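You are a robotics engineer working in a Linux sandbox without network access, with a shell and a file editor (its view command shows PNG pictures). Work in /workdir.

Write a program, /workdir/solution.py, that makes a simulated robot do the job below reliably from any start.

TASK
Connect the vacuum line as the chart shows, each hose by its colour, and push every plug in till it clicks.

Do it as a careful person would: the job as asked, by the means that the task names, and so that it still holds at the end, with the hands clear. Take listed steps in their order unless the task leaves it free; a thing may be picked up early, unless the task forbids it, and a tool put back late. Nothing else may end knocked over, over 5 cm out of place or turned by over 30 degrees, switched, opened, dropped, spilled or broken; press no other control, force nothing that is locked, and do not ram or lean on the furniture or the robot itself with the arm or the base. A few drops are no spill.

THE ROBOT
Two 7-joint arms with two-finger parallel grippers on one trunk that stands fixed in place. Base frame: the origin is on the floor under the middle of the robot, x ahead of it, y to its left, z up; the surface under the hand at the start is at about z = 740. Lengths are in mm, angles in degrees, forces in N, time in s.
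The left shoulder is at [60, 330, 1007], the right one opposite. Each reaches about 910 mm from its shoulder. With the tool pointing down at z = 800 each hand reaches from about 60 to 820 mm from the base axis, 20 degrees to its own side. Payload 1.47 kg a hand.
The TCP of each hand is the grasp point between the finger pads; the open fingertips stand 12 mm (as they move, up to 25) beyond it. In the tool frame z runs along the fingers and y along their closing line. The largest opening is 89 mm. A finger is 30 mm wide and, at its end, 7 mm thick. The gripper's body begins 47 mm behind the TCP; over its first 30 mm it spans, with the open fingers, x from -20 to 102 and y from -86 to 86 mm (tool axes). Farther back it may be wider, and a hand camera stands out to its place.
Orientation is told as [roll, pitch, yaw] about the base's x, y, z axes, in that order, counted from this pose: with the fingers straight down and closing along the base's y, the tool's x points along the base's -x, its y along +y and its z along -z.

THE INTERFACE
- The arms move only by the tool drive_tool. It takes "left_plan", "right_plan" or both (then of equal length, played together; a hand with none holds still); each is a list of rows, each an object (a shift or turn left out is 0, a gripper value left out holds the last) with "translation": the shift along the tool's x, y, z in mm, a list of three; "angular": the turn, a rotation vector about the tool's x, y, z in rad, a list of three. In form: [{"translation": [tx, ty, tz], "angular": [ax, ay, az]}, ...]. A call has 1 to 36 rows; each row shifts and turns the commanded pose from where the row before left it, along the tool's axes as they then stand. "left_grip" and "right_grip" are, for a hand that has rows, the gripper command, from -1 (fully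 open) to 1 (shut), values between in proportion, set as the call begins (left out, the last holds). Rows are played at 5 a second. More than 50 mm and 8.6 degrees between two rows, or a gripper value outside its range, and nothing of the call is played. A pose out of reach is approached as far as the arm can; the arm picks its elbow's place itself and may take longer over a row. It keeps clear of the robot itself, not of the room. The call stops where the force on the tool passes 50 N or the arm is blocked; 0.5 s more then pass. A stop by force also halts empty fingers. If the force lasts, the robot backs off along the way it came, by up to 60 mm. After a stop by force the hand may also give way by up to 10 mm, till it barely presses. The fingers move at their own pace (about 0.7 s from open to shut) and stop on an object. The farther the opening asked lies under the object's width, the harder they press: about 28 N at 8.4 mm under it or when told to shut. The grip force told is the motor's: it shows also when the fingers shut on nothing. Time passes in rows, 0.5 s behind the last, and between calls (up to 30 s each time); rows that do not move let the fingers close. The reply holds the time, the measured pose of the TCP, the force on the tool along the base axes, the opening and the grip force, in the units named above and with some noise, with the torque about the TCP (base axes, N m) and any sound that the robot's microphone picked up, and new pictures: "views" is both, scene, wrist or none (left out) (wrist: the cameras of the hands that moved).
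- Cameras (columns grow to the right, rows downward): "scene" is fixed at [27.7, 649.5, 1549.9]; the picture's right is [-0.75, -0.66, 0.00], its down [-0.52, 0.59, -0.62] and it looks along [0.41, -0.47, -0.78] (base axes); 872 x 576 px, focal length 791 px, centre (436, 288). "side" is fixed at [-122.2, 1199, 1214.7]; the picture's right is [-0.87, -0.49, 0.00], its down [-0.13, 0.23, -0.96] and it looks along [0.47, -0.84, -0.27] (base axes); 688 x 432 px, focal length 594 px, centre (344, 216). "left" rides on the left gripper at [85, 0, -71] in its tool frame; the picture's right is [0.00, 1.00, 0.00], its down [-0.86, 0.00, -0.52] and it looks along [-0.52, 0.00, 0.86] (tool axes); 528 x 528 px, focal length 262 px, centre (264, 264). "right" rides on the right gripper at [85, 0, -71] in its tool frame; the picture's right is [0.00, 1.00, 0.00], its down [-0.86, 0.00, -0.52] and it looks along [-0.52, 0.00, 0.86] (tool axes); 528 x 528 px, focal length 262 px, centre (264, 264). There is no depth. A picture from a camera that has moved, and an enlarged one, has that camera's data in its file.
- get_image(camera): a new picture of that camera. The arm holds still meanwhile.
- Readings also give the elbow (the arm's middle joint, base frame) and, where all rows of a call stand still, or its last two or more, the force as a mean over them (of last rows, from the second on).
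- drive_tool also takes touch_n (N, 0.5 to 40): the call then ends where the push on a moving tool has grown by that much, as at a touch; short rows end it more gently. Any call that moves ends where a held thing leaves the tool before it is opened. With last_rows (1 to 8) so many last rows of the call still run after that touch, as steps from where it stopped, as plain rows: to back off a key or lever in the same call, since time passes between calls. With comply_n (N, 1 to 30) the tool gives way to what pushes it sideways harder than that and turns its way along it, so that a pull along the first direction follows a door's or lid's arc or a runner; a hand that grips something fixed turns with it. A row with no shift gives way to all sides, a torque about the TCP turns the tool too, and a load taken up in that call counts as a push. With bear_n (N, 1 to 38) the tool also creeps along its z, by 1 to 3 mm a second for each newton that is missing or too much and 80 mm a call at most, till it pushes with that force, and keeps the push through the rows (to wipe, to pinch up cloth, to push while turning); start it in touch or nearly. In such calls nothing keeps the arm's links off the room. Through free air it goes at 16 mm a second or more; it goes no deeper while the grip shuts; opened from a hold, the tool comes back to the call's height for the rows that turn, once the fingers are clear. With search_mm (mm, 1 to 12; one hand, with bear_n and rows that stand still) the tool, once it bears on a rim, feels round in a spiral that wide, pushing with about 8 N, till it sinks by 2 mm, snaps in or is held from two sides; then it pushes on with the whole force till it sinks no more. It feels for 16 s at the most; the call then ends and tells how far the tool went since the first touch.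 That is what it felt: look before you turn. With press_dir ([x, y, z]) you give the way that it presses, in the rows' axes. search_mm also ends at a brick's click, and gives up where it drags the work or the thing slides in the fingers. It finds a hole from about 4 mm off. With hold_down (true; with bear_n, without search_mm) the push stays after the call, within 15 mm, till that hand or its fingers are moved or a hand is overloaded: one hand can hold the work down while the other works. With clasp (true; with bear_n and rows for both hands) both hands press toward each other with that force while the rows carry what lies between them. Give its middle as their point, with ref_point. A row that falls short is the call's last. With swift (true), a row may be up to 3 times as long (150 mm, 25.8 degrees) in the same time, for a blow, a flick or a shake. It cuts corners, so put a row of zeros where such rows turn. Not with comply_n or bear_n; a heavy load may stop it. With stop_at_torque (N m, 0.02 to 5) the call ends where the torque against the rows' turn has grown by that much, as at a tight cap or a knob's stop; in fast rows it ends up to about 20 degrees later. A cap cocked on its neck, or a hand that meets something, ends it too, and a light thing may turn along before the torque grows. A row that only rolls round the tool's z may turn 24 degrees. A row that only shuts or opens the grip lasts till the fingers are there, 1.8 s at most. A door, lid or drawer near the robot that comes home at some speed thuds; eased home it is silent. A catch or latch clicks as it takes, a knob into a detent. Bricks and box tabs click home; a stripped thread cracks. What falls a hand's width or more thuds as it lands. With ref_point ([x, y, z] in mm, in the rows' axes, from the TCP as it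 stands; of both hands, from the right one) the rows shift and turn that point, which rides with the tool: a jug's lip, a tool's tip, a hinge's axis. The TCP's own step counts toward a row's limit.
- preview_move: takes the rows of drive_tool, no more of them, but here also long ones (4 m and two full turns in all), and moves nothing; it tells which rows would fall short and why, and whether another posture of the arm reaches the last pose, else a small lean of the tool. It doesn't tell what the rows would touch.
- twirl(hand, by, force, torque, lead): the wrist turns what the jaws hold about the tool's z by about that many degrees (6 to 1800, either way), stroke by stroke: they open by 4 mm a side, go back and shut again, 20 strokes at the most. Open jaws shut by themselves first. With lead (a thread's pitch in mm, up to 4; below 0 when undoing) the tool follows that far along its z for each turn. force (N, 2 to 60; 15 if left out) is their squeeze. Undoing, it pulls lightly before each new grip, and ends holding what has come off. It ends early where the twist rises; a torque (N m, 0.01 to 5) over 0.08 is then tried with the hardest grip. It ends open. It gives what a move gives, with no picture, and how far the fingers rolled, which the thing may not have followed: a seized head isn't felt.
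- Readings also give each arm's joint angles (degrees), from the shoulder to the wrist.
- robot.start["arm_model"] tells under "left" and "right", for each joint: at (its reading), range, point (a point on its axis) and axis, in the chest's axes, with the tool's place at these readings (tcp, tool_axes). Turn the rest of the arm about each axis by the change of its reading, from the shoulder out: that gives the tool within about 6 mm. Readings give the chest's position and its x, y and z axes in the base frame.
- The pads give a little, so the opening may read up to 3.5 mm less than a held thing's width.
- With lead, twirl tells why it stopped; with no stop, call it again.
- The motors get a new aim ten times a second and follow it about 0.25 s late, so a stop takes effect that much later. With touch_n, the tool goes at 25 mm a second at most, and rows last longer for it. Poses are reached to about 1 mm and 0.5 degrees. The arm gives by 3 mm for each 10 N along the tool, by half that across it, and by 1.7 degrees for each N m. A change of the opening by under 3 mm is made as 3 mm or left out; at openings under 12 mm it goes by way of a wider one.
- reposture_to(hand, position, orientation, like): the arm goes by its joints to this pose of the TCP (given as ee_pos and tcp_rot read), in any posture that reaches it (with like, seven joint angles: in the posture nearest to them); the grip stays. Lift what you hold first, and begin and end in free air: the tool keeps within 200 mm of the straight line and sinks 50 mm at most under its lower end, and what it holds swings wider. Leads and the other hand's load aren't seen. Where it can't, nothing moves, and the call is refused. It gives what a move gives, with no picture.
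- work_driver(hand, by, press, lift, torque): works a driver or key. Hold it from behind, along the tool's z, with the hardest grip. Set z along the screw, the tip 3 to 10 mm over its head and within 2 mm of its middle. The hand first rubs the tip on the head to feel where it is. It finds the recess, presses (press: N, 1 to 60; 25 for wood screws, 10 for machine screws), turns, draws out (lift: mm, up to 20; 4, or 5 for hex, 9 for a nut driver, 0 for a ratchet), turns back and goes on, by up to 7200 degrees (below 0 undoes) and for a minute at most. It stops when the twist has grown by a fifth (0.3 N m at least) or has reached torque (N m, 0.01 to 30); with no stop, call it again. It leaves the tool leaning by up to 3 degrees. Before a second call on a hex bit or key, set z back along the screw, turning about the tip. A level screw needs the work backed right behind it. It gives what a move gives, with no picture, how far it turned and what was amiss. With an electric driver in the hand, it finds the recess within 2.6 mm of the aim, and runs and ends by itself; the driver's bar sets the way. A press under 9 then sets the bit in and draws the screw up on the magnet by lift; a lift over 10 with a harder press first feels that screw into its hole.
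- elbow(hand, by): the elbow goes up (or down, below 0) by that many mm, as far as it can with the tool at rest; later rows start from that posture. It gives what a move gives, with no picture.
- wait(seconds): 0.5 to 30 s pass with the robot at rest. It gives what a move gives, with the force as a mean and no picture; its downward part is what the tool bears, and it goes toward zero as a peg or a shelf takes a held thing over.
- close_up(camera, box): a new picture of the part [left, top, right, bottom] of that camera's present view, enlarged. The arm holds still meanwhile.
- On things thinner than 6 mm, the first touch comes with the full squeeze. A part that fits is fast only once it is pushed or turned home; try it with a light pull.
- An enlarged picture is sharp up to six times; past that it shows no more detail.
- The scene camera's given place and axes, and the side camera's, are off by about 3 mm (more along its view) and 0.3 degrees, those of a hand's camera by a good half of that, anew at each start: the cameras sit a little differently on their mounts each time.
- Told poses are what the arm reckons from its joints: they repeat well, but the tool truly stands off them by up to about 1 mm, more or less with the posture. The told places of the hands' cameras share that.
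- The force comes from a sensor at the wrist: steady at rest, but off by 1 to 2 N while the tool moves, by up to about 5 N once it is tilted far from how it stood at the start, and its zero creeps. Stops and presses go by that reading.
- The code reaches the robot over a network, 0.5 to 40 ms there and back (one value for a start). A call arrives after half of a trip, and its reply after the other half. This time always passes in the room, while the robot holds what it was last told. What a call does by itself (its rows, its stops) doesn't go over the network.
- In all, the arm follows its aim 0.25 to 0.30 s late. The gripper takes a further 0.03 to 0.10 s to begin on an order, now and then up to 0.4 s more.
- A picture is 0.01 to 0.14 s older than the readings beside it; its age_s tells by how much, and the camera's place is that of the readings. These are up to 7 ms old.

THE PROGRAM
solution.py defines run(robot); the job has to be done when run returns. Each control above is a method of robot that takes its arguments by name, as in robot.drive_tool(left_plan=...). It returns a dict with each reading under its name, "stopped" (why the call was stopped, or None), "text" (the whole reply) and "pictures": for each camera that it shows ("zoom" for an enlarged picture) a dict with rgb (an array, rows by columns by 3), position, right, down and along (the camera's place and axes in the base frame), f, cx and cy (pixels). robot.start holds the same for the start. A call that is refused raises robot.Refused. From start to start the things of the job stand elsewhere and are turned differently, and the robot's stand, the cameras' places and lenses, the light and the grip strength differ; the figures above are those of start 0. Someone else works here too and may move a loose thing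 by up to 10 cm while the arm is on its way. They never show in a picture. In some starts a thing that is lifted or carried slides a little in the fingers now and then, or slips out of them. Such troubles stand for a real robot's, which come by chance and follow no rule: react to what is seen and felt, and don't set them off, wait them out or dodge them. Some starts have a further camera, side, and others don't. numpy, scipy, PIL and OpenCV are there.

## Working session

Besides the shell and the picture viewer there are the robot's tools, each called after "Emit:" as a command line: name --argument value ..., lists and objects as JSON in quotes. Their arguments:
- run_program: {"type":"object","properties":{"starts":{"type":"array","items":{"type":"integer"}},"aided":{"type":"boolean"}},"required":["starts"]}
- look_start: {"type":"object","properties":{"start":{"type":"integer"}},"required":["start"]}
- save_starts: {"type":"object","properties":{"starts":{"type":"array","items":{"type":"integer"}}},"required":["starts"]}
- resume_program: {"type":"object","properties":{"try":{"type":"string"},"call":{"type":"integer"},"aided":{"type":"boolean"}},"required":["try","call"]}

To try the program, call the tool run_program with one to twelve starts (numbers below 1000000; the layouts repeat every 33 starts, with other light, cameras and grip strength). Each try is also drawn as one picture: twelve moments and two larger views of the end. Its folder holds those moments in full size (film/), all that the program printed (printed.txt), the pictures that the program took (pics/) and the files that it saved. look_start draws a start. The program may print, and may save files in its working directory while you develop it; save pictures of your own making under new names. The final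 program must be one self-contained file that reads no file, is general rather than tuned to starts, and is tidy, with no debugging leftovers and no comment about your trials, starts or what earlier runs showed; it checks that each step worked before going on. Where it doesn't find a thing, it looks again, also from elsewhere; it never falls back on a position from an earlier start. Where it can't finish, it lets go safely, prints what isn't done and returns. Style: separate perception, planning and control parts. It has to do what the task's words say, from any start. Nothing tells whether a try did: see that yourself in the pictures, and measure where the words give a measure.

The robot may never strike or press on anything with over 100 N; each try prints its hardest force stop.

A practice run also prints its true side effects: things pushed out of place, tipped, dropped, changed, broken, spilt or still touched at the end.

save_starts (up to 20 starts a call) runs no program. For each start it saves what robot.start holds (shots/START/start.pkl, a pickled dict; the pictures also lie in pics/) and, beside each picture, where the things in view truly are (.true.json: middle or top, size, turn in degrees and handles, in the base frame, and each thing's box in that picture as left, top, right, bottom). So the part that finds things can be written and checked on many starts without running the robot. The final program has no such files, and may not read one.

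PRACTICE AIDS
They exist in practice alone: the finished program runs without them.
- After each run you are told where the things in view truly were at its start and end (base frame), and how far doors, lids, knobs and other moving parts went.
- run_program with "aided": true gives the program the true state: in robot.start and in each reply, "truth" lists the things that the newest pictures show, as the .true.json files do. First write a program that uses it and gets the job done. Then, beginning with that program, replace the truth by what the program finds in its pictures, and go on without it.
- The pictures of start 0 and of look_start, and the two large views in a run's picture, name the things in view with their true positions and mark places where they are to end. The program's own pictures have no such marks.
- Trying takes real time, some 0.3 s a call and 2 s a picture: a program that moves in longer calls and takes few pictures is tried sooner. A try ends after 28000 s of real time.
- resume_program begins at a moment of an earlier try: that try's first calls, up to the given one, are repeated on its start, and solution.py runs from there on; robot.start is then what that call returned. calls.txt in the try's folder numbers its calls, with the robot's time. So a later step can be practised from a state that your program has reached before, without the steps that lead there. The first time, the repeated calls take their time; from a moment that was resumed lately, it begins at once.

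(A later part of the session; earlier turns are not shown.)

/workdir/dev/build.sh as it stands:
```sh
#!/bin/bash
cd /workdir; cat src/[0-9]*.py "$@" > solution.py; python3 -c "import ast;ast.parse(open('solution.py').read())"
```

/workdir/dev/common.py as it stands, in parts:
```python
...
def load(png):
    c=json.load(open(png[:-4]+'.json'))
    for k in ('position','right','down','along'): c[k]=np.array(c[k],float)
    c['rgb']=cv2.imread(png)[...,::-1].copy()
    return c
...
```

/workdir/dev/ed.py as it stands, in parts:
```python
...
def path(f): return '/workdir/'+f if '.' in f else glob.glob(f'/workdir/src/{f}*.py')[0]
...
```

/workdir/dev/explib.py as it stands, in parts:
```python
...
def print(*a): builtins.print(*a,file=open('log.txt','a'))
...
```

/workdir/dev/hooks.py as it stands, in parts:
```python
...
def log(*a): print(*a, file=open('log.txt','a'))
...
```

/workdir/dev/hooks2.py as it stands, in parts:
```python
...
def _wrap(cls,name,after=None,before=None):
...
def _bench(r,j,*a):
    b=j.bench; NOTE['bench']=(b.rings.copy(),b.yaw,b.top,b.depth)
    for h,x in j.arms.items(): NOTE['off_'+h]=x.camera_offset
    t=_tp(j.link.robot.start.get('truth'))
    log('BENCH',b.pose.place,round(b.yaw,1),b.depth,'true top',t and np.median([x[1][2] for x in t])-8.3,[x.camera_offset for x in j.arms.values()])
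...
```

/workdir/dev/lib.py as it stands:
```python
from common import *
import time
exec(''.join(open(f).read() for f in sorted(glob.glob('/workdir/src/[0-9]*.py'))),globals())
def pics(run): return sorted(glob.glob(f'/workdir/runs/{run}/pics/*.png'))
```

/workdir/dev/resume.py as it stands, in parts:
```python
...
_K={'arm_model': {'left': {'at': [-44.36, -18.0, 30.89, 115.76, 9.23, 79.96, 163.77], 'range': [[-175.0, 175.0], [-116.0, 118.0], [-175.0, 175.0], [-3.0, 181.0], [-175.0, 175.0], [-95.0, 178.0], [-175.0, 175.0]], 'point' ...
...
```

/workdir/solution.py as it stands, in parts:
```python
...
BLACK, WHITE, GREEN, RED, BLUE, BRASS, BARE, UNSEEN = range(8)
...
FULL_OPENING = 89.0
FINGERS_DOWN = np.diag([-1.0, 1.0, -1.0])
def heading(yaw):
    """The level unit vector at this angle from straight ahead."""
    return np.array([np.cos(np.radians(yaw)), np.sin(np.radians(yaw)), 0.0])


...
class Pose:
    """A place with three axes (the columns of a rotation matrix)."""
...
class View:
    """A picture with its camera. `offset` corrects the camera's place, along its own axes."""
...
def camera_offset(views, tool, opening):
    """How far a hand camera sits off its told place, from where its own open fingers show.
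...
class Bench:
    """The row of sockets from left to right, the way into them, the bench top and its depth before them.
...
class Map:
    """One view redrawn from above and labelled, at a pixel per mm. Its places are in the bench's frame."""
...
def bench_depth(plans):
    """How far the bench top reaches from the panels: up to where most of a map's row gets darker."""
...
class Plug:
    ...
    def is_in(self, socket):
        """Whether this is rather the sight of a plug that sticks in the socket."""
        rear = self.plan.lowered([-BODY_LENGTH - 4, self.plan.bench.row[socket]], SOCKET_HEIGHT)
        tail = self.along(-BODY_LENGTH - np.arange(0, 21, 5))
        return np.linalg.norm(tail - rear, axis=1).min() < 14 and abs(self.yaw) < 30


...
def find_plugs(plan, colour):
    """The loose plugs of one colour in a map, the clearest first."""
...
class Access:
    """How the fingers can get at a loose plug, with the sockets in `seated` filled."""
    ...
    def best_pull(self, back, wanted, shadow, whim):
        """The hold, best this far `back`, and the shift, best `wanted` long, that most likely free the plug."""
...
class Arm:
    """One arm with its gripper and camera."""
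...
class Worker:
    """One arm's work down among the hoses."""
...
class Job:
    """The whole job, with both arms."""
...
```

View /workdir/view/m.png

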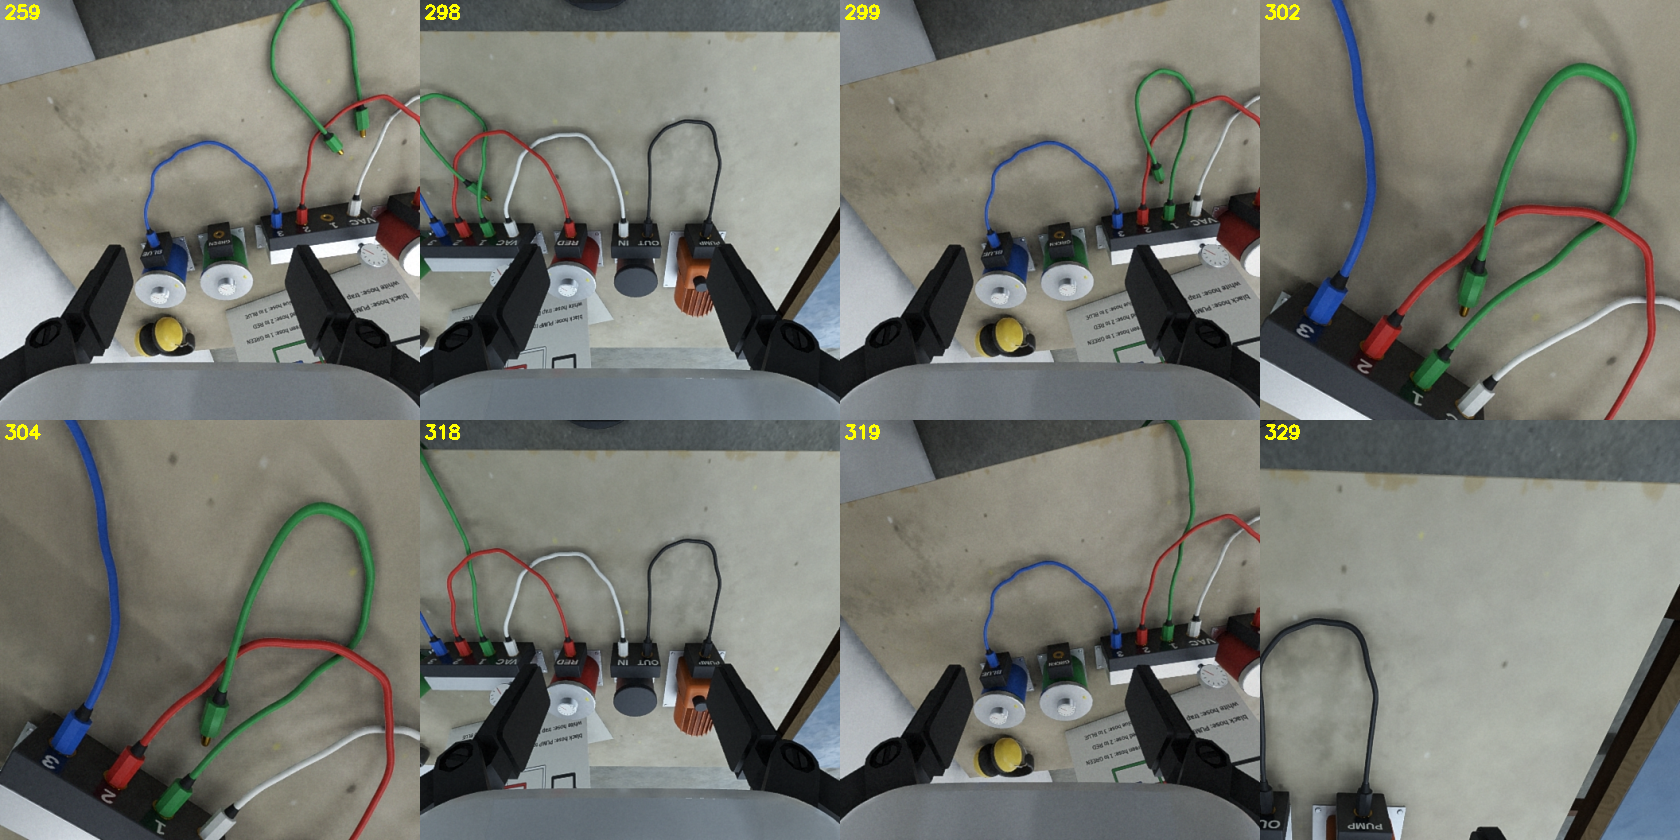

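```bash
cd /workdir/dev && cat > mkres2.py <<'EOF'
from lib import *
# state for resuming 028_start376120 (hook-less run)
d='/workdir/runs/028_start376120/'
calls=[l.split() for l in open(d+'calls.txt')]
pc=[int(l[0]) for l in calls if l[3] in('get_image','close_up')]
F=sorted((f for f in glob.glob(d+'pics/*.png') if not os.path.basename(f).startswith('000_')),key=lambda f:int(os.path.basename(f).split('_')[0]))
m=dict(zip(pc,F))
s=pickle.load(open('/workdir/shots/0/start.pkl','rb'))
T0=Pose(np.array(s['left_ee_pos'],float),Rotation.from_euler('xyz',s['left_tcp_rot'],degrees=True).as_matrix()@FINGERS_DOWN)
T=np.array([[688,364],[701,253],[706,207],[718,106],[732,-4],[737,-50],[743,-95],[748,-141],[761.5,-251],[777,-380]],float)
yaw=6.82; rings=np.c_[T,np.full(10,775.2)]+12*heading(yaw); b=Bench(rings,yaw,735.7)
b.depth=bench_depth([Map(View(load(m[n])),b) for n in (18,19)])
if __name__=='__main__':
    print(b.depth,b.row)
    W=(0,0,1,3,1,2,3,4,2,4); seated=set(range(10))-{8}
    plan=Map(View(load(m[304])),b); P=[p for p in find_plugs(plan,GREEN) if not p.is_in(5)]
    a=Access(P[0],W,seated); r=a.best_pull(62,20,lambda p:0,lambda:0); print(P[0].place,P[0].yaw,r)
EOF
python3 mkres2.py; cat > resume2.py <<'EOF'

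_ji=Job.__init__
def _init(j,robot):
    for k,v in _K.items(): robot.start.setdefault(k,v)
    _ji(j,robot)
    T=np.array([[688,364],[701,253],[706,207],[718,106],[732,-4],[737,-50],[743,-95],[748,-141],[761.5,-251],[777,-380]],float)
    j.bench=Bench(np.c_[T,np.full(10,775.2)]+12*heading(6.82),6.82,735.7); j.bench.depth=302; j.seated=set(range(10))-{8}; j.wiring=(0,0,1,3,1,2,3,4,2,4)
    for a in j.arms.values():
        o=camera_offset([a.lens],a.pose,a.opening); log('OFF',o)
        if o is not None: a.camera_offset=o
    _bench(None,j)
Job.__init__=_init
Job.survey=Job.read_wiring=Job.measure_bench=lambda *a:None
EOF
grep '^_K=' resume.py > K.py; cat > snap.py <<'EOF'

def _snap(w,tag):
    r=w.arm.link.robot.close_up(camera='scene',box=[380,120,872,520]); w.arm.link.robot.get_image(camera=w.arm.hand)
    log('SNAP',tag,[(t['name'],t['centre']) for t in r.get('truth') or [] if 'green' in t['name']])
_wrap(Worker,'descend',lambda r,w,*a:_snap(w,'down'))
_wrap(Worker,'take',lambda r,w,*a:_snap(w,'taken'))
_wrap(Worker,'drag',lambda r,w,*a:_snap(w,'opened'))
_g=Arm.grip
def _grip(a,o):
    if o==FULL_OPENING/2: _snap(Worker(a,Bench(np.zeros((2,3)),0,0),()),'dragged')
    _g(a,o)
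Arm.grip=_grip
_wrap(Worker,'withdraw',lambda r,w,*a:_snap(w,'up'))
MOST_STEPS=1
EOF
cd ..; dev/build.sh dev/hooks.py dev/hooks2.py dev/K.py dev/resume2.py dev/snap.py
```

```text
305.0 [ 374.65  262.89  216.63  114.92    4.03  -42.24  -87.63 -133.9  -244.72 -374.65]
[-65.79 -46.17] 21.5 (Hold(back=102.0, place=array([-160.51,  -83.93]), yaw=17.750128532496625, width=6.0, room=np.float64(4.996899604797363), leans=[8, 13, 18, 23, 28], landing=None), array([-83.81, -26.83]))
```

Emit:
resume_program --try "028_start376120" --call 299 --aided true

```text
start 376120: the program ran to its end; ended at 536 s after 30 calls; force stops 0; side effects: none; picture: runs/029_start376120/film.png
truly, at the start (base frame, mm): black hose middle [456.0, 269.0, 739.0]; black hose plug middle [536.0, 375.0, 744.0], turned -63.0 degrees; black hose plug middle [589.0, 272.0, 744.0], turned -63.0 degrees; white hose middle [528.0, 28.0, 739.0]; white hose plug middle [638.0, 97.0, 744.0], turned -81.0 degrees; white hose plug middle [655.0, -18.0, 744.0], turned -81.0 degrees; red hose middle [594.0, -178.0, 739.0]; red hose plug middle [675.0, -72.0, 744.0], turned -64.0 degrees; red hose plug middle [726.0, -176.0, 744.0], turned -63.0 degrees; green hose middle [489.0, -128.0, 741.0]; green hose plug middle [580.0, -37.0, 744.0], turned -75.0 degrees; green hose plug middle [629.0, -161.0, 744.0], turned -82.0 degrees; blue hose middle [587.0, -349.0, 739.0]; blue hose plug middle [716.0, -321.0, 744.0], turned -104.0 degrees; blue hose plug middle [689.0, -434.0, 744.0], turned -104.0 degrees
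truly, at the end (base frame, mm): black hose middle [578.0, 296.0, 756.0]; black hose plug middle [688.0, 364.0, 775.0], turned -83.0 degrees; black hose plug middle [701.0, 253.0, 775.0], turned -83.0 degrees; white hose middle [610.0, 93.0, 757.0]; white hose plug middle [706.0, 207.0, 775.0], turned -83.0 degrees; white hose plug middle [732.0, -4.0, 775.0], turned -83.0 degrees; red hose middle [619.0, -7.0, 764.0]; red hose plug middle [718.0, 106.0, 775.0], turned -83.0 degrees; red hose plug middle [743.0, -95.0, 775.0], turned -84.0 degrees; green hose middle [530.0, -66.0, 744.0]; green hose plug middle [737.0, -50.0, 776.0], turned -83.0 degrees; green hose plug middle [408.0, -185.0, 684.0], turned 169.0 degrees; blue hose middle [658.0, -273.0, 758.0]; blue hose plug middle [748.0, -141.0, 775.0], turned -83.0 degrees; blue hose plug middle [777.0, -380.0, 775.0], turned -83.0 degrees
Not done: too many steps went wrong. Sockets, counted from the left, with no plug home: 9.
```

```bash
cd /workdir; ls; ls src dev; wc -l src/*.py; cat runs/029_start376120/log.txt | cut -c1-400 | tail -50; ls runs/029_start376120/pics
```

```text
dev
pics
runs
shots
solution.py
src
start0
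view
dev:
K.py
brief.py
build.sh
collect.py
common.py
creep.py
cs.py
data.py
det.sh
ed.py
elb.py
exp1.py
exp_base.py
explib.py
gap.pkl
hist.py
hooks.py
hooks2.py
ikfit.py
kin0.py
lay.py
lib.py
mkres.py
mkres2.py
mont.py
ortho0.py
pv.py
qh.sh
resume.py
resume2.py
rings0.py
rows.pkl
rows0.py
rt.py
snap.py
solution_v2.py
stats.py
sum.py
t_det.py
t_det2.py
t_fa.py
t_fb.py
t_gap.py
t_held.py
t_insp.py
t_ring.py
t_seat.py
t_stiff.py
tc.py
tg.py
th.py
thid.py
tm.py
tw.py
undef.py
v.py

src:
00_head.py
10_view.py
20_sockets.py
25_chart.py
30_plugs.py
35_held.py
50_kinematics.py
60_plan.py
70_control.py
80_job.py
  106 src/00_head.py
  132 src/10_view.py
  101 src/20_sockets.py
   57 src/25_chart.py
  221 src/30_plugs.py
   89 src/35_held.py
   86 src/50_kinematics.py
  260 src/60_plan.py
  163 src/70_control.py
  488 src/80_job.py
 1703 total
   #1 pic0 left run/run/_init/__init__/__init__
   #2 pic1 right run/run/_init/__init__/__init__
OFF [0.9 1.5 1.4]
OFF [ 0.7  0.8 -3.1]
BENCH [744.4  -6.6 735.7] 6.8 302 true top 766.7 [array([0.9, 1.5, 1.4]), array([ 0.7,  0.8, -3.1])]
   #3 pic2 left _jrun/run/find_loose_plugs/overview
   #4 pic3 right _jrun/run/find_loose_plugs/overview
LOOSE 1 of 1 min score 1.15
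STEP 0 #4 green [-67. -45.] 38 -> 8 
   #5 t=490.1 rep l reposture [ 548.7  242.6 1026.1] [-0.1  0.   7. ] F [ 0.2  0.  -0.4] w 88.9 0.1 q [  11    3   -1  103    0   73 -163] e [ 129  318 1296]
   #6 t=496.7 rep r reposture [667.7 -74.1 955.6] [-0.1 -0.1 45.5] F [ 0.8 -1.  -0.9] w 88.9 0.1 q [ 56  70 -91  56  74 102 132] e [ 258 -133 1109]
ROUTE right 8
   #7 pic4 right run/connect/look_down
SEEN 1.38 (array([ 2.9, -0. , -3. ]), -7, 73) hold None
TIGHT None
   #8 t=500.5 rep r reposture [662.1 -80.1 956.2] [-0.1  0.3 45.1] F [ 1.3 -0.7 -0.7] w 88.9 0.1 q [ 23  39  -1  63   0  78 157] e [ 268 -242 1201]
ROUTE right 8
   #9 pic5 right connect/pull_free/look_down
SEEN 1.41 (array([ 3.1, -0.3, -3. ]), -7, 73) hold None
PULL (102.0, array([-160.,  -83.]), 18, 5.0, array([-84., -28.]))
   #10 t=508.7 rep r reposture [ 633.  -464.  1026.1] [  0.3   0.  -25.1] F [ 0.9 -0.4 -0.3] w 88.9 0.1 q [ -16   23    4   77   -1   80 -167] e [ 216 -371 1257]
   #11 t=511.3 rep l reposture [ 595.6 -107.7  956.6] [-0.1 -9.9 25.2] F [-0.1  0.   0. ] w 88.9 0.1 q [  42   46    1   52  -10   78 -110] e [ 245  164 1171]
ROUTE left 8
   #12 t=513.5 dri l descend [ 591.3 -110.4  871.9] [-0.1 -8.2 25.3] F [ 0.1 -0.1 -0.2] w 14.0 0.0 q [  41   48    2   63  -10   66 -109] e [ 251  164 1164]
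   #13 t=518.3 dri l descend [ 592.4 -109.1  769.4] [ 0.1 -8.1 24.8] F [-0.1 -0.1 -0.1] w 14.0 0.1 q [  40   55    3   68  -12   55 -107] e [ 266  154 1131]
SNAP down [('green hose', [594.0, -74.0, 754.0]), ('green hose plug', [737.0, -50.0, 775.0]), ('green hose plug', [672.0, -68.0, 747.0])]
   #14 t=520.6 dri l touch_down [ 592.4 -110.2  762.2] [ 0.1 -8.1 25.3] F [-0.2  0.2  0.6] w 13.7 0.1 q [  40   56    3   67  -12   54 -107] e [ 267  153 1126] stopped in row 8 (left hand): the force on the tool changed by as much as was asked; the commanded pose now lies on the row's line, as far along as th
   #15 t=521.6 dri l _grip [ 592.4 -110.1  762.1] [ 0.1 -8.1 25.3] F [-0.1  0.1  0. ] w 4.7 28.2 q [  40   56    3   67  -12   54 -107] e [ 267  153 1126]
SNAP taken [('green hose', [594.0, -74.0, 754.0]), ('green hose plug', [737.0, -50.0, 775.0]), ('green hose plug', [673.0, -69.0, 747.0])]
   #16 t=526.3 dri l drag [ 513.5 -147.1  764.5] [ 0.1 -8.1 25.2] F [ 0.6  0.2 -0.3] w 4.7 28.4 q [ 46  49   3  79 -14  50 -98] e [ 235  143 1158]
SNAP dragged [('green hose', [563.0, -94.0, 755.0]), ('green hose plug', [737.0, -50.0, 775.0]), ('green hose plug', [597.0, -113.0, 748.0])]
   #17 t=527.6 dri l _grip [ 512.8 -146.6  764.7] [ 0.1 -8.1 25.2] F [ 0.   0.  -0.2] w 44.9 0.1 q [ 46  49   3  79 -14  50 -98] e [ 235  143 1159]
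SNAP opened [('green hose', [562.0, -82.0, 756.0]), ('green hose plug', [737.0, -50.0, 775.0]), ('green hose plug', [591.0, -179.0, 747.0])]
   #18 t=532.2 dri l withdraw [ 509.2 -146.9  861. ] [ 0.  -8.1 25.2] F [ 0.2  0.1 -0.7] w 44.9 0.0 q [ 46  41   5  77 -13  61 -99] e [ 218  162 1195]
   #19 t=533.4 dri l withdraw [ 515.3 -142.2  972.9] [ 0.  -8.4 25.3] F [ 7.5  2.2 -7.1] w 44.5 0.0 q [  45   37    6   65  -12   76 -102] e [ 210  172 1210]
   #20 t=535.7 dri l _grip [ 517.  -140.1  973.2] [-0.4 -8.8 25.2] F [0.  0.  0.1] w 88.9 0.1 q [  45   36    6   66  -12   75 -102] e [ 209  174 1212]
SNAP up [('green hose', [526.0, -65.0, 744.0]), ('green hose plug', [737.0, -50.0, 776.0]), ('green hose plug', [376.0, -174.0, 689.0])]
Traceback (most recent call last):
  File "solution.py", line 1791, in _jrun
    try: _jr(j)
         ~~~^^^
  File "solution.py", line 1692, in run
    raise GiveUp("too many steps went wrong")
<run_path>.GiveUp: too many steps went wrong

END real 461 MB 223
340_right.json
340_right.png
341_left.json
341_left.png
342_right.json
342_right.png
343_left.json
343_left.png
344_right.json
344_right.png
347_zoom.json
347_zoom.png
349_zoom.json
349_zoom.png
355_zoom.json
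355_zoom.png
356_left.json
356_left.png
359_zoom.json
359_zoom.png
360_left.json
360_left.png
362_zoom.json
362_zoom.png
363_left.json
363_left.png
365_zoom.json
365_zoom.png
366_left.json
366_left.png
371_zoom.json
371_zoom.png
372_left.json
372_left.png
```

```bash
cd /workdir; cat src/60_plan.py src/80_job.py
```

```text
# ---- poses and routes

def grasp_pose(point, yaw, lean, floor):
    """The tool with its fingers on both sides of `point` and their lowest corner on `floor`."""
    axes = tool_pose(point, yaw, lean).axes
    height = floor - (axes @ [FINGER_WIDTH / 2, 0, FINGERTIP])[2]
    front = (axes @ [-FINGER_WIDTH / 2, 0, FINGERTIP]) @ heading(yaw)
    place = point + (FINGER_WIDTH / 2 - front) * heading(yaw)
    return Pose(np.array([place[0], place[1], height]), axes)


def aiming_pose(held, tip, yaw):
    """The tool with the pin of a plug at `tip`, as level as may be. `held` is the plug in the tool's frame."""
    level = np.degrees(np.arctan2(held.axes[2, 0], -held.axes[0, 0]))
    pose = tool_pose(tip, yaw, np.clip(level, LEANS[0] - 6, LEANS[-1] + 6))
    return pose.moved(tip - (pose @ held).apply([PIN_LENGTH, 0, 0]))


def hover_pose(kinematics, point, yaw, bench):
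    """High over a point, with the camera as nearly straight above it as the arm's reach allows."""
    above = np.array([point[0], point[1], bench.top + HOVER_HEIGHT])
    poses = [tool_pose(above + ahead * heading(yaw), yaw, lean)
             for ahead, lean in ((50, 0), (25, 0), (0, 0), (0, 10), (0, 20), (-30, 25))]
    return next((pose for pose in poses if kinematics.spare_reach(pose) > 15), poses[-1])


def relaxed_pose(kinematics, place, yaw, lean=0.0):
    """A pose at `place`, as near to this yaw as the wrist rolls with the elbow up, and its posture."""
    bearing = kinematics.bearing(place)
    pose = tool_pose(place, bearing - kinematics.sense * max(kinematics.sense * (bearing - yaw), 12), lean)
    return pose, kinematics.solve(pose)


@dataclass
class Route:
    """How an arm takes a plug and brings it to its socket without running a joint to its end."""
    hand: str
    lean: float
    hover: Pose
    joints: np.ndarray
    cost: float


def awkwardness(kinematics, postures, bench):
    """The cost of a run of postures.

    A joint at its end makes the arm throw its elbow out, and beside the bench there may be a wall.
    """
    places = bench.pose.local([kinematics.shoulder] + [kinematics.elbow(joints) for joints in postures[::3]])
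    out = abs(places[:, 1]).max() - max(np.ptp(bench.row) / 2 + ELBOW_ROOM, abs(places[0, 1]) + 10)
    spare = kinematics.spare_turn(postures)
    if spare < 3:
        return np.inf
    return 0.02 * abs(np.diff(postures, axis=0)).sum() + max(0.0, 20 - spare) ** 2 / 3 + max(0.0, out / 10) ** 2


def best_roll(kinematics, bench, postures, push, pin, rolls):
    """The least cost of going on from these postures to a push, and the roll about the pin that gives it."""
    inward = heading(bench.yaw)
    options = []
    for roll in rolls:
        rolled = push.turned(pin, inward, roll)
        onward = kinematics.follow(postures[-1], [rolled.moved(25 * UP - 35 * inward), rolled, rolled.moved(70 * UP)])
        cost = 0.4 * abs(roll) + awkwardness(kinematics, np.vstack([postures, onward]), bench)
        options.append((cost if kinematics.spare_reach(rolled) > 5 else np.inf, roll))
    return min(options)


def plan_routes(arms, bench, leans, rolls, start, start_yaw, goal, goal_yaw):
    """The ways to carry something from `start` to `goal`, push on there and rise again."""
    routes = []
    for hand, kinematics in arms.items():
        hover = hover_pose(kinematics, start, start_yaw, bench)
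        for lean in leans:
            take = grasp_pose(start, start_yaw, lean, bench.top)
            push = grasp_pose(goal + 15 * heading(goal_yaw), goal_yaw, lean, goal[2] - BODY_RADIUS)
            spare = min(kinematics.spare_reach(take), kinematics.spare_reach(push))
            if spare > 8:
                break
        else:
            continue
        for swing in range(-180, 181, 30):
            joints = kinematics.solve(hover, swing)
            if joints is not None:
                taking = kinematics.follow(joints, [take.moved(150 * UP), take, take.moved(CARRY_HEIGHT * UP)])
                cost, _ = best_roll(kinematics, bench, taking, push, goal, rolls)
                routes.append(Route(hand, lean, hover, joints, cost + lean + 0.08 * abs(swing) - 0.03 * spare))
    return [route for route in routes if route.cost < np.inf]


# ---- holds

def safe_leans(place, yaw, filled):
    """The leans at which the hand, down on the bench, keeps off the devices and the plugs at `filled`."""
    knuckles = laid(patch((-20, 18), (-42, 42), 6), place, yaw)
    if any(((knuckles[:, 0] > -BODY_LENGTH - BOOT_LENGTH) & (abs(knuckles[:, 1] - y) < 11)).any() for y in filled):
        return []
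    corners = [(-15, 22, FINGERTIP, -3), (15, 22, FINGERTIP, -3), (-20, 70, -47, -3),
               (-38, 45, -80, 8), (120, 70, -47, -3)]
    points, limits = np.hsplit(np.vstack([corners, np.multiply(corners, [1, -1, 1, 1])]), [3])
    return [lean for lean in LEANS if (grasp_pose(np.r_[place, 0], yaw, lean, 0).apply(points)[:, :1] < limits).all()]


@dataclass
class Hold:
    """Where the fingers can close on a plug or its hose, `back` behind the shoulder, in the bench's frame.

    If there is too little room for them to come down there, they do so at `landing`.
    """
    back: float
    place: np.ndarray
    yaw: float
    width: float
    room: float
    leans: list
    landing: "Hold" = None

    @property
    def opening(self):
        return max(14.0, self.width + 2 * np.clip(self.room - 2, 2.5, 6))


class Access:
    """How the fingers can get at a loose plug, with the sockets in `seated` filled."""

    def __init__(self, plug, wiring, seated):
        self.plug = plug
        self.filled = plug.plan.bench.row[sorted(seated)]
        self.line = trace_hose(plug)
        self.free = free_room(plug, self.line, [wiring[socket] for socket in seated])
        self.holds = []
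        for index in range(2, len(self.line) - 2):
            back, place = (index + 0.5) * LINE_STEP, self.line[index]
            front = back - FINGER_WIDTH / 2 - 2
            yaw = plug.yaw if front < BODY_LENGTH else yaw_of(self.line[index - 2] - self.line[index + 2])
            radius = (BODY_RADIUS if front < BODY_LENGTH else
                      BOOT_RADII[0] if front < BODY_LENGTH + BOOT_LENGTH else HOSE_RADIUS)
            leans = safe_leans(place, yaw, self.filled)
            if leans:
                self.holds.append(Hold(back, place, yaw, 2 * radius, self.room(place, yaw, radius), leans))

    def room(self, place, yaw, radius=BODY_RADIUS):
        """The gap between the fingers, shut on something of this radius, and all else; below 0, the overlap."""
        across = radius + FINGER_THICKNESS
        footprint = patch((-FINGER_WIDTH / 2, FINGER_WIDTH / 2 - 2), (-across, across), 2)
        gaps = self.plug.plan.at(self.free, laid(footprint, place, yaw))
        return np.maximum(gaps.min(-1), 0) - 40 * (gaps < 0).mean(-1)

    def push_hold(self):
        """A free hold from which the plug can be pushed in, or None."""
        holds = [hold for hold in self.holds if hold.back <= LAST_HOLD and hold.room >= ENOUGH_ROOM]
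        return max(holds, key=lambda hold: min(hold.room, 7) - ((hold.back - BEST_HOLD) / 6) ** 2, default=None)

    def tight_hold(self, whim):
        """A hold for the push that the fingers can edge their way to from a free place close by, or None."""
        options = []
        for hold in [hold for hold in self.holds if hold.back <= LAST_HOLD]:
            landings = [other for other in self.holds if 0 < other.back - hold.back < 45]
            shifts = [(ahead, 0) for ahead in range(4, 30, 4)] + [(0, left) for left in range(-12, 13, 3) if left]
            places = laid(np.array(shifts), hold.place, hold.yaw)
            landings += [replace(hold, back=hold.back - shift[0], place=place) for shift, place in zip(shifts, places)]
            for landing in [landing for landing in landings if self.room(landing.place, landing.yaw) >= ENOUGH_ROOM]:
                leans = [lean for lean in safe_leans(landing.place, landing.yaw, self.filled) if lean in hold.leans]
                effort = np.linalg.norm(landing.place - hold.place) / (3 if landing.back == hold.back else 8)
                if leans:
                    options.append((effort + ((hold.back - BEST_HOLD) / 8) ** 2 + whim(),
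                                    replace(hold, leans=leans, landing=landing)))
        return min(options, key=lambda option: option[0])[1] if options else None

    def way_out(self, hold):
        """How far the plug has to be drawn back till nothing lies over or close to its front."""
        ahead = np.arange(min(-12.0, FINGER_WIDTH / 2 - (hold.landing or hold).back), PIN_LENGTH + 5)
        covered = ahead[self.plug.plan.at(self.free, self.plug.along(ahead)) < 7]
        return ahead[-1] + 4 - covered.min() if len(covered) else 0.0

    def best_pull(self, back, wanted, shadow, whim):
        """The hold, best this far `back`, and the shift, best `wanted` long, that most likely free the plug."""
        def drawback(hold):
            return abs(hold.back - back) / 25 - min(hold.room, ENOUGH_ROOM + 1)

        holds, options = [], []
        for hold in sorted(self.holds, key=drawback):
            if len(holds) < 3 and all(abs(hold.back - other.back) > FINGER_WIDTH for other in holds):
                holds.append(hold)
                risk = drawback(hold) + 2 * max(0.0, ENOUGH_ROOM - hold.room) + 3 * whim()
                options += [(risk + cost + max(0.0, wanted - np.linalg.norm(shift)) / 10, hold, shift)
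                            for cost, shift in self.pulls(hold, shadow)]
        return min(options, key=lambda option: option[0])[1:] if options else None

    def pulls(self, hold, shadow):
        """The shifts that are possible from one hold, each with its cost; `shadow` rates where the plug ends."""
        trailing = np.clip((hold.back - BODY_LENGTH - BOOT_LENGTH) / 50, 0, 1)
        grip = int(BEST_HOLD / LINE_STEP)
        outermost = 50 - min(self.plug.plan.bench.depth, 320)
        for turn, distance in product(range(-75, 76, 15), range(20, 131, 10)):
            path = hold.place - np.outer(np.arange(0, distance + 1, LINE_STEP), heading(hold.yaw + turn)[:2])
            if path[-1, 0] < outermost or not safe_leans(path[-1], hold.yaw, self.filled):
                continue
            shift = path[-1] - path[0]
            track = np.vstack([self.line[:int(hold.back / LINE_STEP)], path, path[1:] + shift])[len(path) - 1:]
            cost = distance / 50 + (1 + 2 * trailing) * (turn / 60) ** 2
            cost -= np.minimum(self.room(path, hold.yaw, hold.width / 2), 0).sum() / 5
            for place, yaw, chance in ((self.line[grip] + shift, self.plug.yaw, 1 - trailing / 2),
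                                       (track[grip], yaw_of(track[0] - track[grip]), trailing / 2)):
                cramped = LEANS[1] not in safe_leans(place, yaw, self.filled)
                cost += chance * (3 * shadow(place) + 15 * cramped - min(self.room(place, yaw), 14))
            yield cost, shift


# ---- the order of the plugs

def shadow_of(row, wiring, socket, place):
    """How badly a plug whose middle is at `place` will be covered by the hose that goes into a socket."""
    other = next(index for index, colour in enumerate(wiring) if colour == wiring[socket] and index != socket)
    half_span = (row[other] - row[socket]) / 2
    angles = np.linspace(0, np.pi / 2, 20)
    out = np.r_[0, 20, BODY_LENGTH + BOOT_LENGTH + (2 * HOSE_LENGTH / np.pi - abs(half_span)) * np.sin(angles)]
    aside = np.r_[0, 0, half_span * (1 - np.cos(angles))]
    gaps = [np.hypot(out + place[0], row[socket] + bent * aside - place[1]).min() for bent in (0, 1)]
    return np.interp(gaps, (25, 50), (1, 0)).mean() * np.interp(-place[0], (70, 150), (4, 1))


def assign_sockets(plugs, wiring, seated, row):
    """The socket for each loose plug: the left one of a hose's plugs gets the left socket."""
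    sockets = {}
    for colour in set(wiring):
        empty = [socket for socket, wanted in enumerate(wiring) if wanted == colour and socket not in seated]
        own = sorted((plug for plug in plugs if plug.colour == colour), key=lambda plug: -plug.along(-60)[1])
        if len(own) < len(empty):
            empty.sort(key=lambda socket: sum(abs(row[socket] - plug.place[1]) for plug in own))
        sockets.update(zip(own, empty))
    return sockets


@dataclass
class Step:
    """A plug to be put into its socket or, with `aside`, only to be drawn out of another hose's way."""
    plug: Plug
    socket: int
    aside: bool = False


def next_step(plugs, wiring, seated, tries):
    """Take first what lies free and whose hose will cover no other loose plug."""
    row = plugs[0].plan.bench.row
    sockets = assign_sockets(plugs, wiring, seated, row)
    steps = []
    for plug, socket in sockets.items():
        blocked = Access(plug, wiring, seated).push_hold() is None
        covers = sum(shadow_of(row, wiring, socket, other.along(-BEST_HOLD)) for other in sockets if other is not plug)
        covered = max((shadow_of(row, wiring, other, plug.along(-BEST_HOLD)) for other in sockets.values()
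                       if other != socket), default=0)
        begun = any(wiring[other] == plug.colour for other in seated)
        cost = 2 * blocked + 0.45 * tries[socket] ** 1.5 - plug.place[0] / 1000
        steps.append((cost + covers - 0.8 * begun, Step(plug, socket)))
        if covered > 1.5 and not begun:
            steps.append((cost + 2.4 - 0.2 * covered, Step(plug, socket, aside=True)))
    return min(steps, key=lambda step: step[0])[1]


# ---- the work

class GiveUp(Exception):
    """The job can't go on."""


class Setback(Exception):
    """A step didn't work; the job goes on with empty hands and a new look."""


class Worker:
    """One arm's work down among the hoses."""

    def __init__(self, arm, bench, wiring):
        self.arm, self.bench, self.wiring = arm, bench, wiring
        self.inward = heading(bench.yaw)
        self.held = None    # the pose of the plug between the fingers, in the tool's frame
        self.roll = 0.0     # of the tool about the pin, during the push

    def descend(self, grasp, opening, height):
        """Bring the fingers from above to this height over a grasp pose."""
        arm, above = self.arm, grasp.moved(110 * UP)
        arm.move(above.moved(40 * UP), above, opening=opening)
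        if not arm.is_at(above) or arm.move(grasp.moved(height * UP), step=5, touch_n=3)["stopped"]:
            raise Setback("the fingers' way down is barred")

    def touch_down(self, grasp, doubt=4.0):
        """Lower the fingers slowly till they touch. Returns how far over the grasp pose that is."""
        if not self.arm.move(grasp.moved(-doubt * UP), step=1.5, touch_n=3)["stopped"]:
            raise Setback("the bench top was not felt")
        return self.arm.pose.place[2] - grasp.place[2]

    def withdraw(self):
        """Let go, rise out from between the hoses and open wide. A hose that clings is given slack."""
        arm = self.arm
< truncated lines 296-449 >
...     return arm.link.clicks > clicks

    def grip_in_socket(self, socket, gap, lean):
        """Close the fingers on a plug that sticks in its socket but stands out by `gap`."""
        arm = self.arm
        plug = Pose(self.bench.rings[socket] - gap * self.inward, frame(self.bench.yaw))
        grasp = grasp_pose(plug.apply([-BEST_HOLD, 0, 0]), self.bench.yaw, lean, plug.place[2] - BODY_RADIUS - 3)
        from_above = not arm.is_at(grasp, 60, 180)
        if from_above:
            self.choose_roll([], grasp, socket)
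        grasp, plug = self.rolled(grasp, socket), self.rolled(plug, socket)
        if from_above:
            arm.move(grasp.moved(120 * plug.axes[:, 2]), grasp.moved(80 * plug.axes[:, 2]), opening=RELEASE_OPENING)
        arm.move(grasp, step=4, touch_n=5)
        if not arm.is_at(grasp):
            raise Setback("the fingers did not get round the plug")
        arm.grip(0)
        self.held = arm.pose.inverse() @ plug
        self.look_between_fingers()


class Job:
    """The whole job, with both arms."""

    def __init__(self, robot):
        self.link = Link(robot)
        self.arms = {hand: Arm(self.link, hand) for hand in ("left", "right")}
        self.bench = None
        self.wiring = ()
        self.seated = set()
        self.tries = Counter()
        self.stubborn = set()   # the sockets whose plug is to be drawn elsewhere before the next try
        self.socket = None      # the one that is being worked on
        self.random = np.random.default_rng(0)

    def whim(self):
        """A little chance in each choice about a plug that gives trouble, so that a failure is not just repeated."""
        return self.random.normal() * np.clip(self.tries[self.socket] - 1, 0, 2)

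    # ---- getting to know the place

    def survey(self):
        """Find the sockets, from several places if need be. Returns the views that show them."""
        arms = sorted(self.arms.values(), key=lambda arm: arm.side * arm.pose.place[1])
        earlier = {arm: [arm.lens] for arm in arms}
        for ahead, aside in ((400, 200), (520, 230), (330, 260), (620, 200)):
            views = []
            for arm in arms:
                place = np.array([ahead, aside * arm.side, NOMINAL_BENCH + WATCH_HEIGHT + 20])
                arm.reposture(*relaxed_pose(arm.kinematics, place, 0, 20))
            for arm in arms:
                earlier[arm].append(View(self.link.call("get_image", camera=arm.hand)["pictures"][arm.hand]))
                offset = camera_offset(earlier[arm], arm.pose, arm.opening)
                if offset is not None:
                    arm.camera_offset = offset
                size = arm.lens.rgb.shape[0]
                views += [arm.zoom((column, 0.44 * size), 0.53 * size) for column in (0, size)]
            rough = find_bench(views)
            self.bench = rough and find_bench(views, rough.yaw)
            if self.bench and len(self.bench.rings) == SOCKET_COUNT:
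                return views
        raise GiveUp("the sockets were not all found")

    def read_wiring(self):
        """Read from the chart which colour belongs into each socket, from several places if need be."""
        for hand, place, lean in (("left", (-40, 40, 340), 40), ("right", (-40, -40, 340), 40),
                                  ("left", (-80, 200, 300), 50), ("right", (-80, -200, 300), 50)):
            arm = self.arms[hand]
            self.make_way(arm, [self.bench.pose.apply(place)])
            arm.reposture(*relaxed_pose(arm.kinematics, self.bench.pose.apply(place), self.bench.yaw, lean))
            diagram = find_diagram(arm.look())
            for shift in (2, 0, -2) if diagram else ():
                middles, size = diagram
                view = arm.zoom(middles.mean(0) + [shift * size, 0], 12 * size)
                enlarged = find_diagram(view)
                self.wiring = enlarged and read_chart(view, *enlarged)
                if self.wiring:
                    return
        raise GiveUp("the chart could not be read")

    def touch_bench(self):
        """Feel for the bench top at a bare spot. Returns how much higher it is than was seen."""
        plans = self.overview()
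        self.bench.depth = min(self.bench.depth, bench_depth(plans))
        arm, bench = self.arms["left"], self.bench
        place = bare_spot(plans[0], bench.pose.local(arm.pose.place)[:2])
        spot = bench.point(place)
        yaw = arm.kinematics.bearing(spot) - 30 * arm.kinematics.sense
        worker, lean = self.hover(LEANS, place, yaw - bench.yaw, spot, yaw - bench.yaw)
        grasp = grasp_pose(spot, yaw, lean, bench.top)
        worker.descend(grasp, 26, 18)
        return worker.touch_down(grasp, doubt=15)

    def measure_bench(self, views):
        """Place the sockets anew with the felt height of the bench. An early touch may be a hose: it is repeated."""
        highest = 0.0
        for _ in range(4):
            try:
                height = self.touch_bench()
            except Setback:
                continue
            finally:
                self.clear_hands()
            if height < highest + 2.5:
                self.bench = self.bench.with_top(self.bench.top + height, views)
                return
            highest = height
        raise GiveUp("the bench top was not felt")

    # ---- looking

    def watch(self, arm, aside):
        """Put a hand high over the bench, this far to its own side of the middle."""
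        place = self.bench.point([-165, arm.side * aside], WATCH_HEIGHT)
        arm.reposture(*relaxed_pose(arm.kinematics, place, self.bench.yaw))

    def watch_with_both(self, aside):
        for arm in sorted(self.arms.values(), key=lambda arm: arm.side * self.bench.pose.local(arm.pose.place)[1]):
            self.watch(arm, aside)

    def make_way(self, arm, places):
        """Put the other hand well aside of the places where this one is to work."""
        other = next(other for other in self.arms.values() if other is not arm)
        self.watch(other, np.clip(330 + max(other.side * self.bench.pose.local(places)[:, 1]), WATCH_POSTS[0], 500))

    def overview(self, aside=WATCH_POSTS[0], closely=False):
        """Maps of the bench from both hands."""
        self.watch_with_both(aside)
        return [Map(view, self.bench) for arm in self.arms.values()
                for view in (arm.look_closely() if closely else [arm.look()])]

    def sockets_of(self, colour):
        return {socket for socket, wanted in enumerate(self.wiring) if wanted == colour}

    def loose_plugs_in(self, plan, colour):
        return [plug for plug in find_plugs(plan, colour)
                if not any(plug.is_in(socket) for socket in self.sockets_of(colour) & self.seated)]

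    def find_loose_plugs(self):
        """The plugs that are still to go in. If some don't show clearly, look again from elsewhere."""
        sightings = {colour: [] for colour in set(self.wiring) if self.sockets_of(colour) - self.seated}
        for aside in WATCH_POSTS:
            plans = self.overview(aside, closely=aside != WATCH_POSTS[0])
            plugs = []
            for colour, seen in sightings.items():
                seen += [plug for plan in plans for plug in self.loose_plugs_in(plan, colour)]
                plugs += distinct(seen)[:len(self.sockets_of(colour) - self.seated)]
            clear = [plug for plug in plugs if plug.score > CLEAR_PLUG]
            if len(clear) + len(self.seated) == SOCKET_COUNT:
                break
        return clear or plugs

    def look_down(self, arm, plug):
        """The plug as the hand over it sees it now."""
        def distance(seen):
            return np.linalg.norm(seen.place - plug.place) + abs(wrap(seen.yaw - plug.yaw))

        view = arm.zoom((arm.lens.centre[0], 0), 0.57 * arm.lens.rgb.shape[0])
        seen = min(self.loose_plugs_in(Map(view, self.bench), plug.colour), key=distance, default=None)
        if seen is None or distance(seen) > 55:
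            raise Setback("the plug is no longer where it was seen")
        return Access(seen, self.wiring, self.seated)

    def gap_at(self, arm, socket):
        """How far the plug in a socket stands out, as this hand sees it; None if no plug shows there."""
        ring = self.bench.rings[socket]
        return plug_gap(arm.look_at(ring - BODY_LENGTH / 2 * heading(self.bench.yaw), 130), ring, self.bench.yaw)

    def inspect(self, sockets):
        """Strike those sockets off the done ones whose plug isn't home. Returns those where it is half in."""
        doubtful, half_in = set(sockets), set()
        for aside in WATCH_POSTS:
            self.watch_with_both(aside)
            for socket in sorted(doubtful):
                ring = self.bench.rings[socket]
                nearest = min(self.arms.values(), key=lambda arm: np.linalg.norm(arm.pose.place - ring))
                gap = self.gap_at(nearest, socket)
                if gap is not None and gap <= FLUSH and socket in self.seated:
                    doubtful.remove(socket)
                elif gap is not None:
                    half_in.add(socket)
            if not doubtful & self.seated:
                break
        self.seated -= doubtful
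        return sorted(half_in & doubtful)

    # ---- steps

    def hover(self, leans, start, start_yaw, goal, goal_yaw, rolls=(0,)):
        """Bring the hand that suits this carry over its start (in the bench's frame). Returns it and its lean."""
        bench = self.bench
        start = bench.point(start)
        routes = plan_routes({hand: arm.kinematics for hand, arm in self.arms.items()}, bench, leans, rolls,
                             start, start_yaw + bench.yaw, goal, goal_yaw + bench.yaw)
        for route in routes:
            route.cost += 0.01 * abs(route.joints - self.arms[route.hand].joints).sum() + 3 * self.whim()
        for route in sorted(routes, key=lambda route: route.cost):
            arm = self.arms[route.hand]
            self.make_way(arm, [start, goal, route.hover.place])
            if arm.reposture(route.hover, route.joints):
                return Worker(arm, bench, self.wiring), route.lean
        raise Setback("no hand reaches the plug")

    def pull_free(self, step):
        """Draw a plug along the bench to where it lies free and no hose will come to cover it."""
        bench, plug = self.bench, step.plug
        others = [socket for socket in range(SOCKET_COUNT) if socket not in self.seated and socket != step.socket]

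        def shadow(place):
            return step.aside * max((shadow_of(bench.row, self.wiring, other, place) for other in others), default=0)

        self.stubborn.discard(step.socket)
        behind = plug.along(-80)
        worker, _ = self.hover(LEANS, behind, plug.yaw, bench.point(behind), plug.yaw)
        back, length = BEST_HOLD if step.aside else HOSE_HOLD, 20 + 15 * (self.tries[step.socket] % 7)
        pull = self.look_down(worker.arm, plug).best_pull(back, length, shadow, self.whim)
        if pull is None:
            raise Setback("there is no place to take the hose")
        hold, shift = pull
        worker, lean = self.hover(hold.leans, hold.place, hold.yaw, bench.point(hold.place + shift), hold.yaw)
        worker.take(hold, lean)
        worker.drag(shift)

    def connect(self, step):
        """Put one plug in. If it can't be taken for that, or has failed again and again, it is drawn free first."""
        bench, plug = self.bench, step.plug
        if step.aside or step.socket in self.stubborn:
            return self.pull_free(step)
        self.stubborn.add(step.socket)
        leans = safe_leans(plug.along(-BEST_HOLD - 4), plug.yaw, bench.row[sorted(self.seated)]) or LEANS
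        goal = bench.rings[step.socket] - BEST_HOLD * heading(bench.yaw)
        worker, least = self.hover(leans, plug.along(-BEST_HOLD), plug.yaw, goal, 0, ROLLS)
        access = self.look_down(worker.arm, plug)
        hold = access.push_hold() or access.tight_hold(self.whim)
        if hold is None:
            return self.pull_free(step)
        worker.take(hold, next((lean for lean in hold.leans if lean >= least), hold.leans[-1]))
        if self.tries[step.socket] < 2:
            self.stubborn.discard(step.socket)
        worker.plug_in(access.way_out(hold), step.socket)
        self.seated.add(step.socket)
        self.stubborn.discard(step.socket)

    def press_again(self, socket):
        """Push home a plug that sticks half in its socket, if a closer look shows one there."""
        place = np.array([-BODY_LENGTH, self.bench.row[socket]])
        worker, lean = self.hover(LEANS, place, 0, self.bench.point(place + [10, 0], SOCKET_HEIGHT), 0, ROLLS)
        gap = self.gap_at(worker.arm, socket)
        if gap is None:
            return
        worker.grip_in_socket(socket, gap, lean)
        if not worker.press_home(socket, self.link.clicks):
            worker.arm.move(worker.before(socket, STAND_OFF + 10), step=3, touch_n=40)
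            worker.insert(socket)
        self.seated.add(socket)

    def clear_hands(self):
        """Let go with any hand that is low or not open, and raise it."""
        for arm in self.arms.values() if self.bench else ():
            if arm.pose.place[2] < self.bench.top + HOVER_HEIGHT - 30 or arm.opening < FULL_OPENING - 10:
                Worker(arm, self.bench, self.wiring).withdraw()

    def run(self):
        """Take one step at a time, each after a new look, till all plugs have clicked and are seen to be home."""
        views = self.survey()
        self.read_wiring()
        self.measure_bench(views)
        failed = []
        for _ in range(MOST_STEPS):
            doubted = range(SOCKET_COUNT) if len(self.seated) == SOCKET_COUNT else failed
            half_in = self.inspect(doubted) if doubted else []
            if len(self.seated) == SOCKET_COUNT:
                return
            if half_in:
                self.socket, action = half_in[0], partial(self.press_again, half_in[0])
            else:
                plugs = self.find_loose_plugs()
                if not plugs:
                    raise GiveUp("a plug was not found")
                step = next_step(plugs, self.wiring, self.seated, self.tries)
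                self.socket, action = step.socket, partial(self.connect, step)
            try:
                action()
                failed = []
            except (Setback, self.link.robot.Refused):
                failed = [self.socket]
            self.tries[self.socket] += 1
            self.clear_hands()
        raise GiveUp("too many steps went wrong")


def run(robot):
    """Do the job. Whatever stops it early, the hands let go and what is left is told."""
    job = Job(robot)
    try:
        job.run()
    except Exception as reason:
        missing = [str(socket + 1) for socket in range(SOCKET_COUNT) if socket not in job.seated]
        print(f"Not done: {reason}. Sockets, counted from the left, with no plug home: {', '.join(missing)}.")
        job.clear_hands()
```

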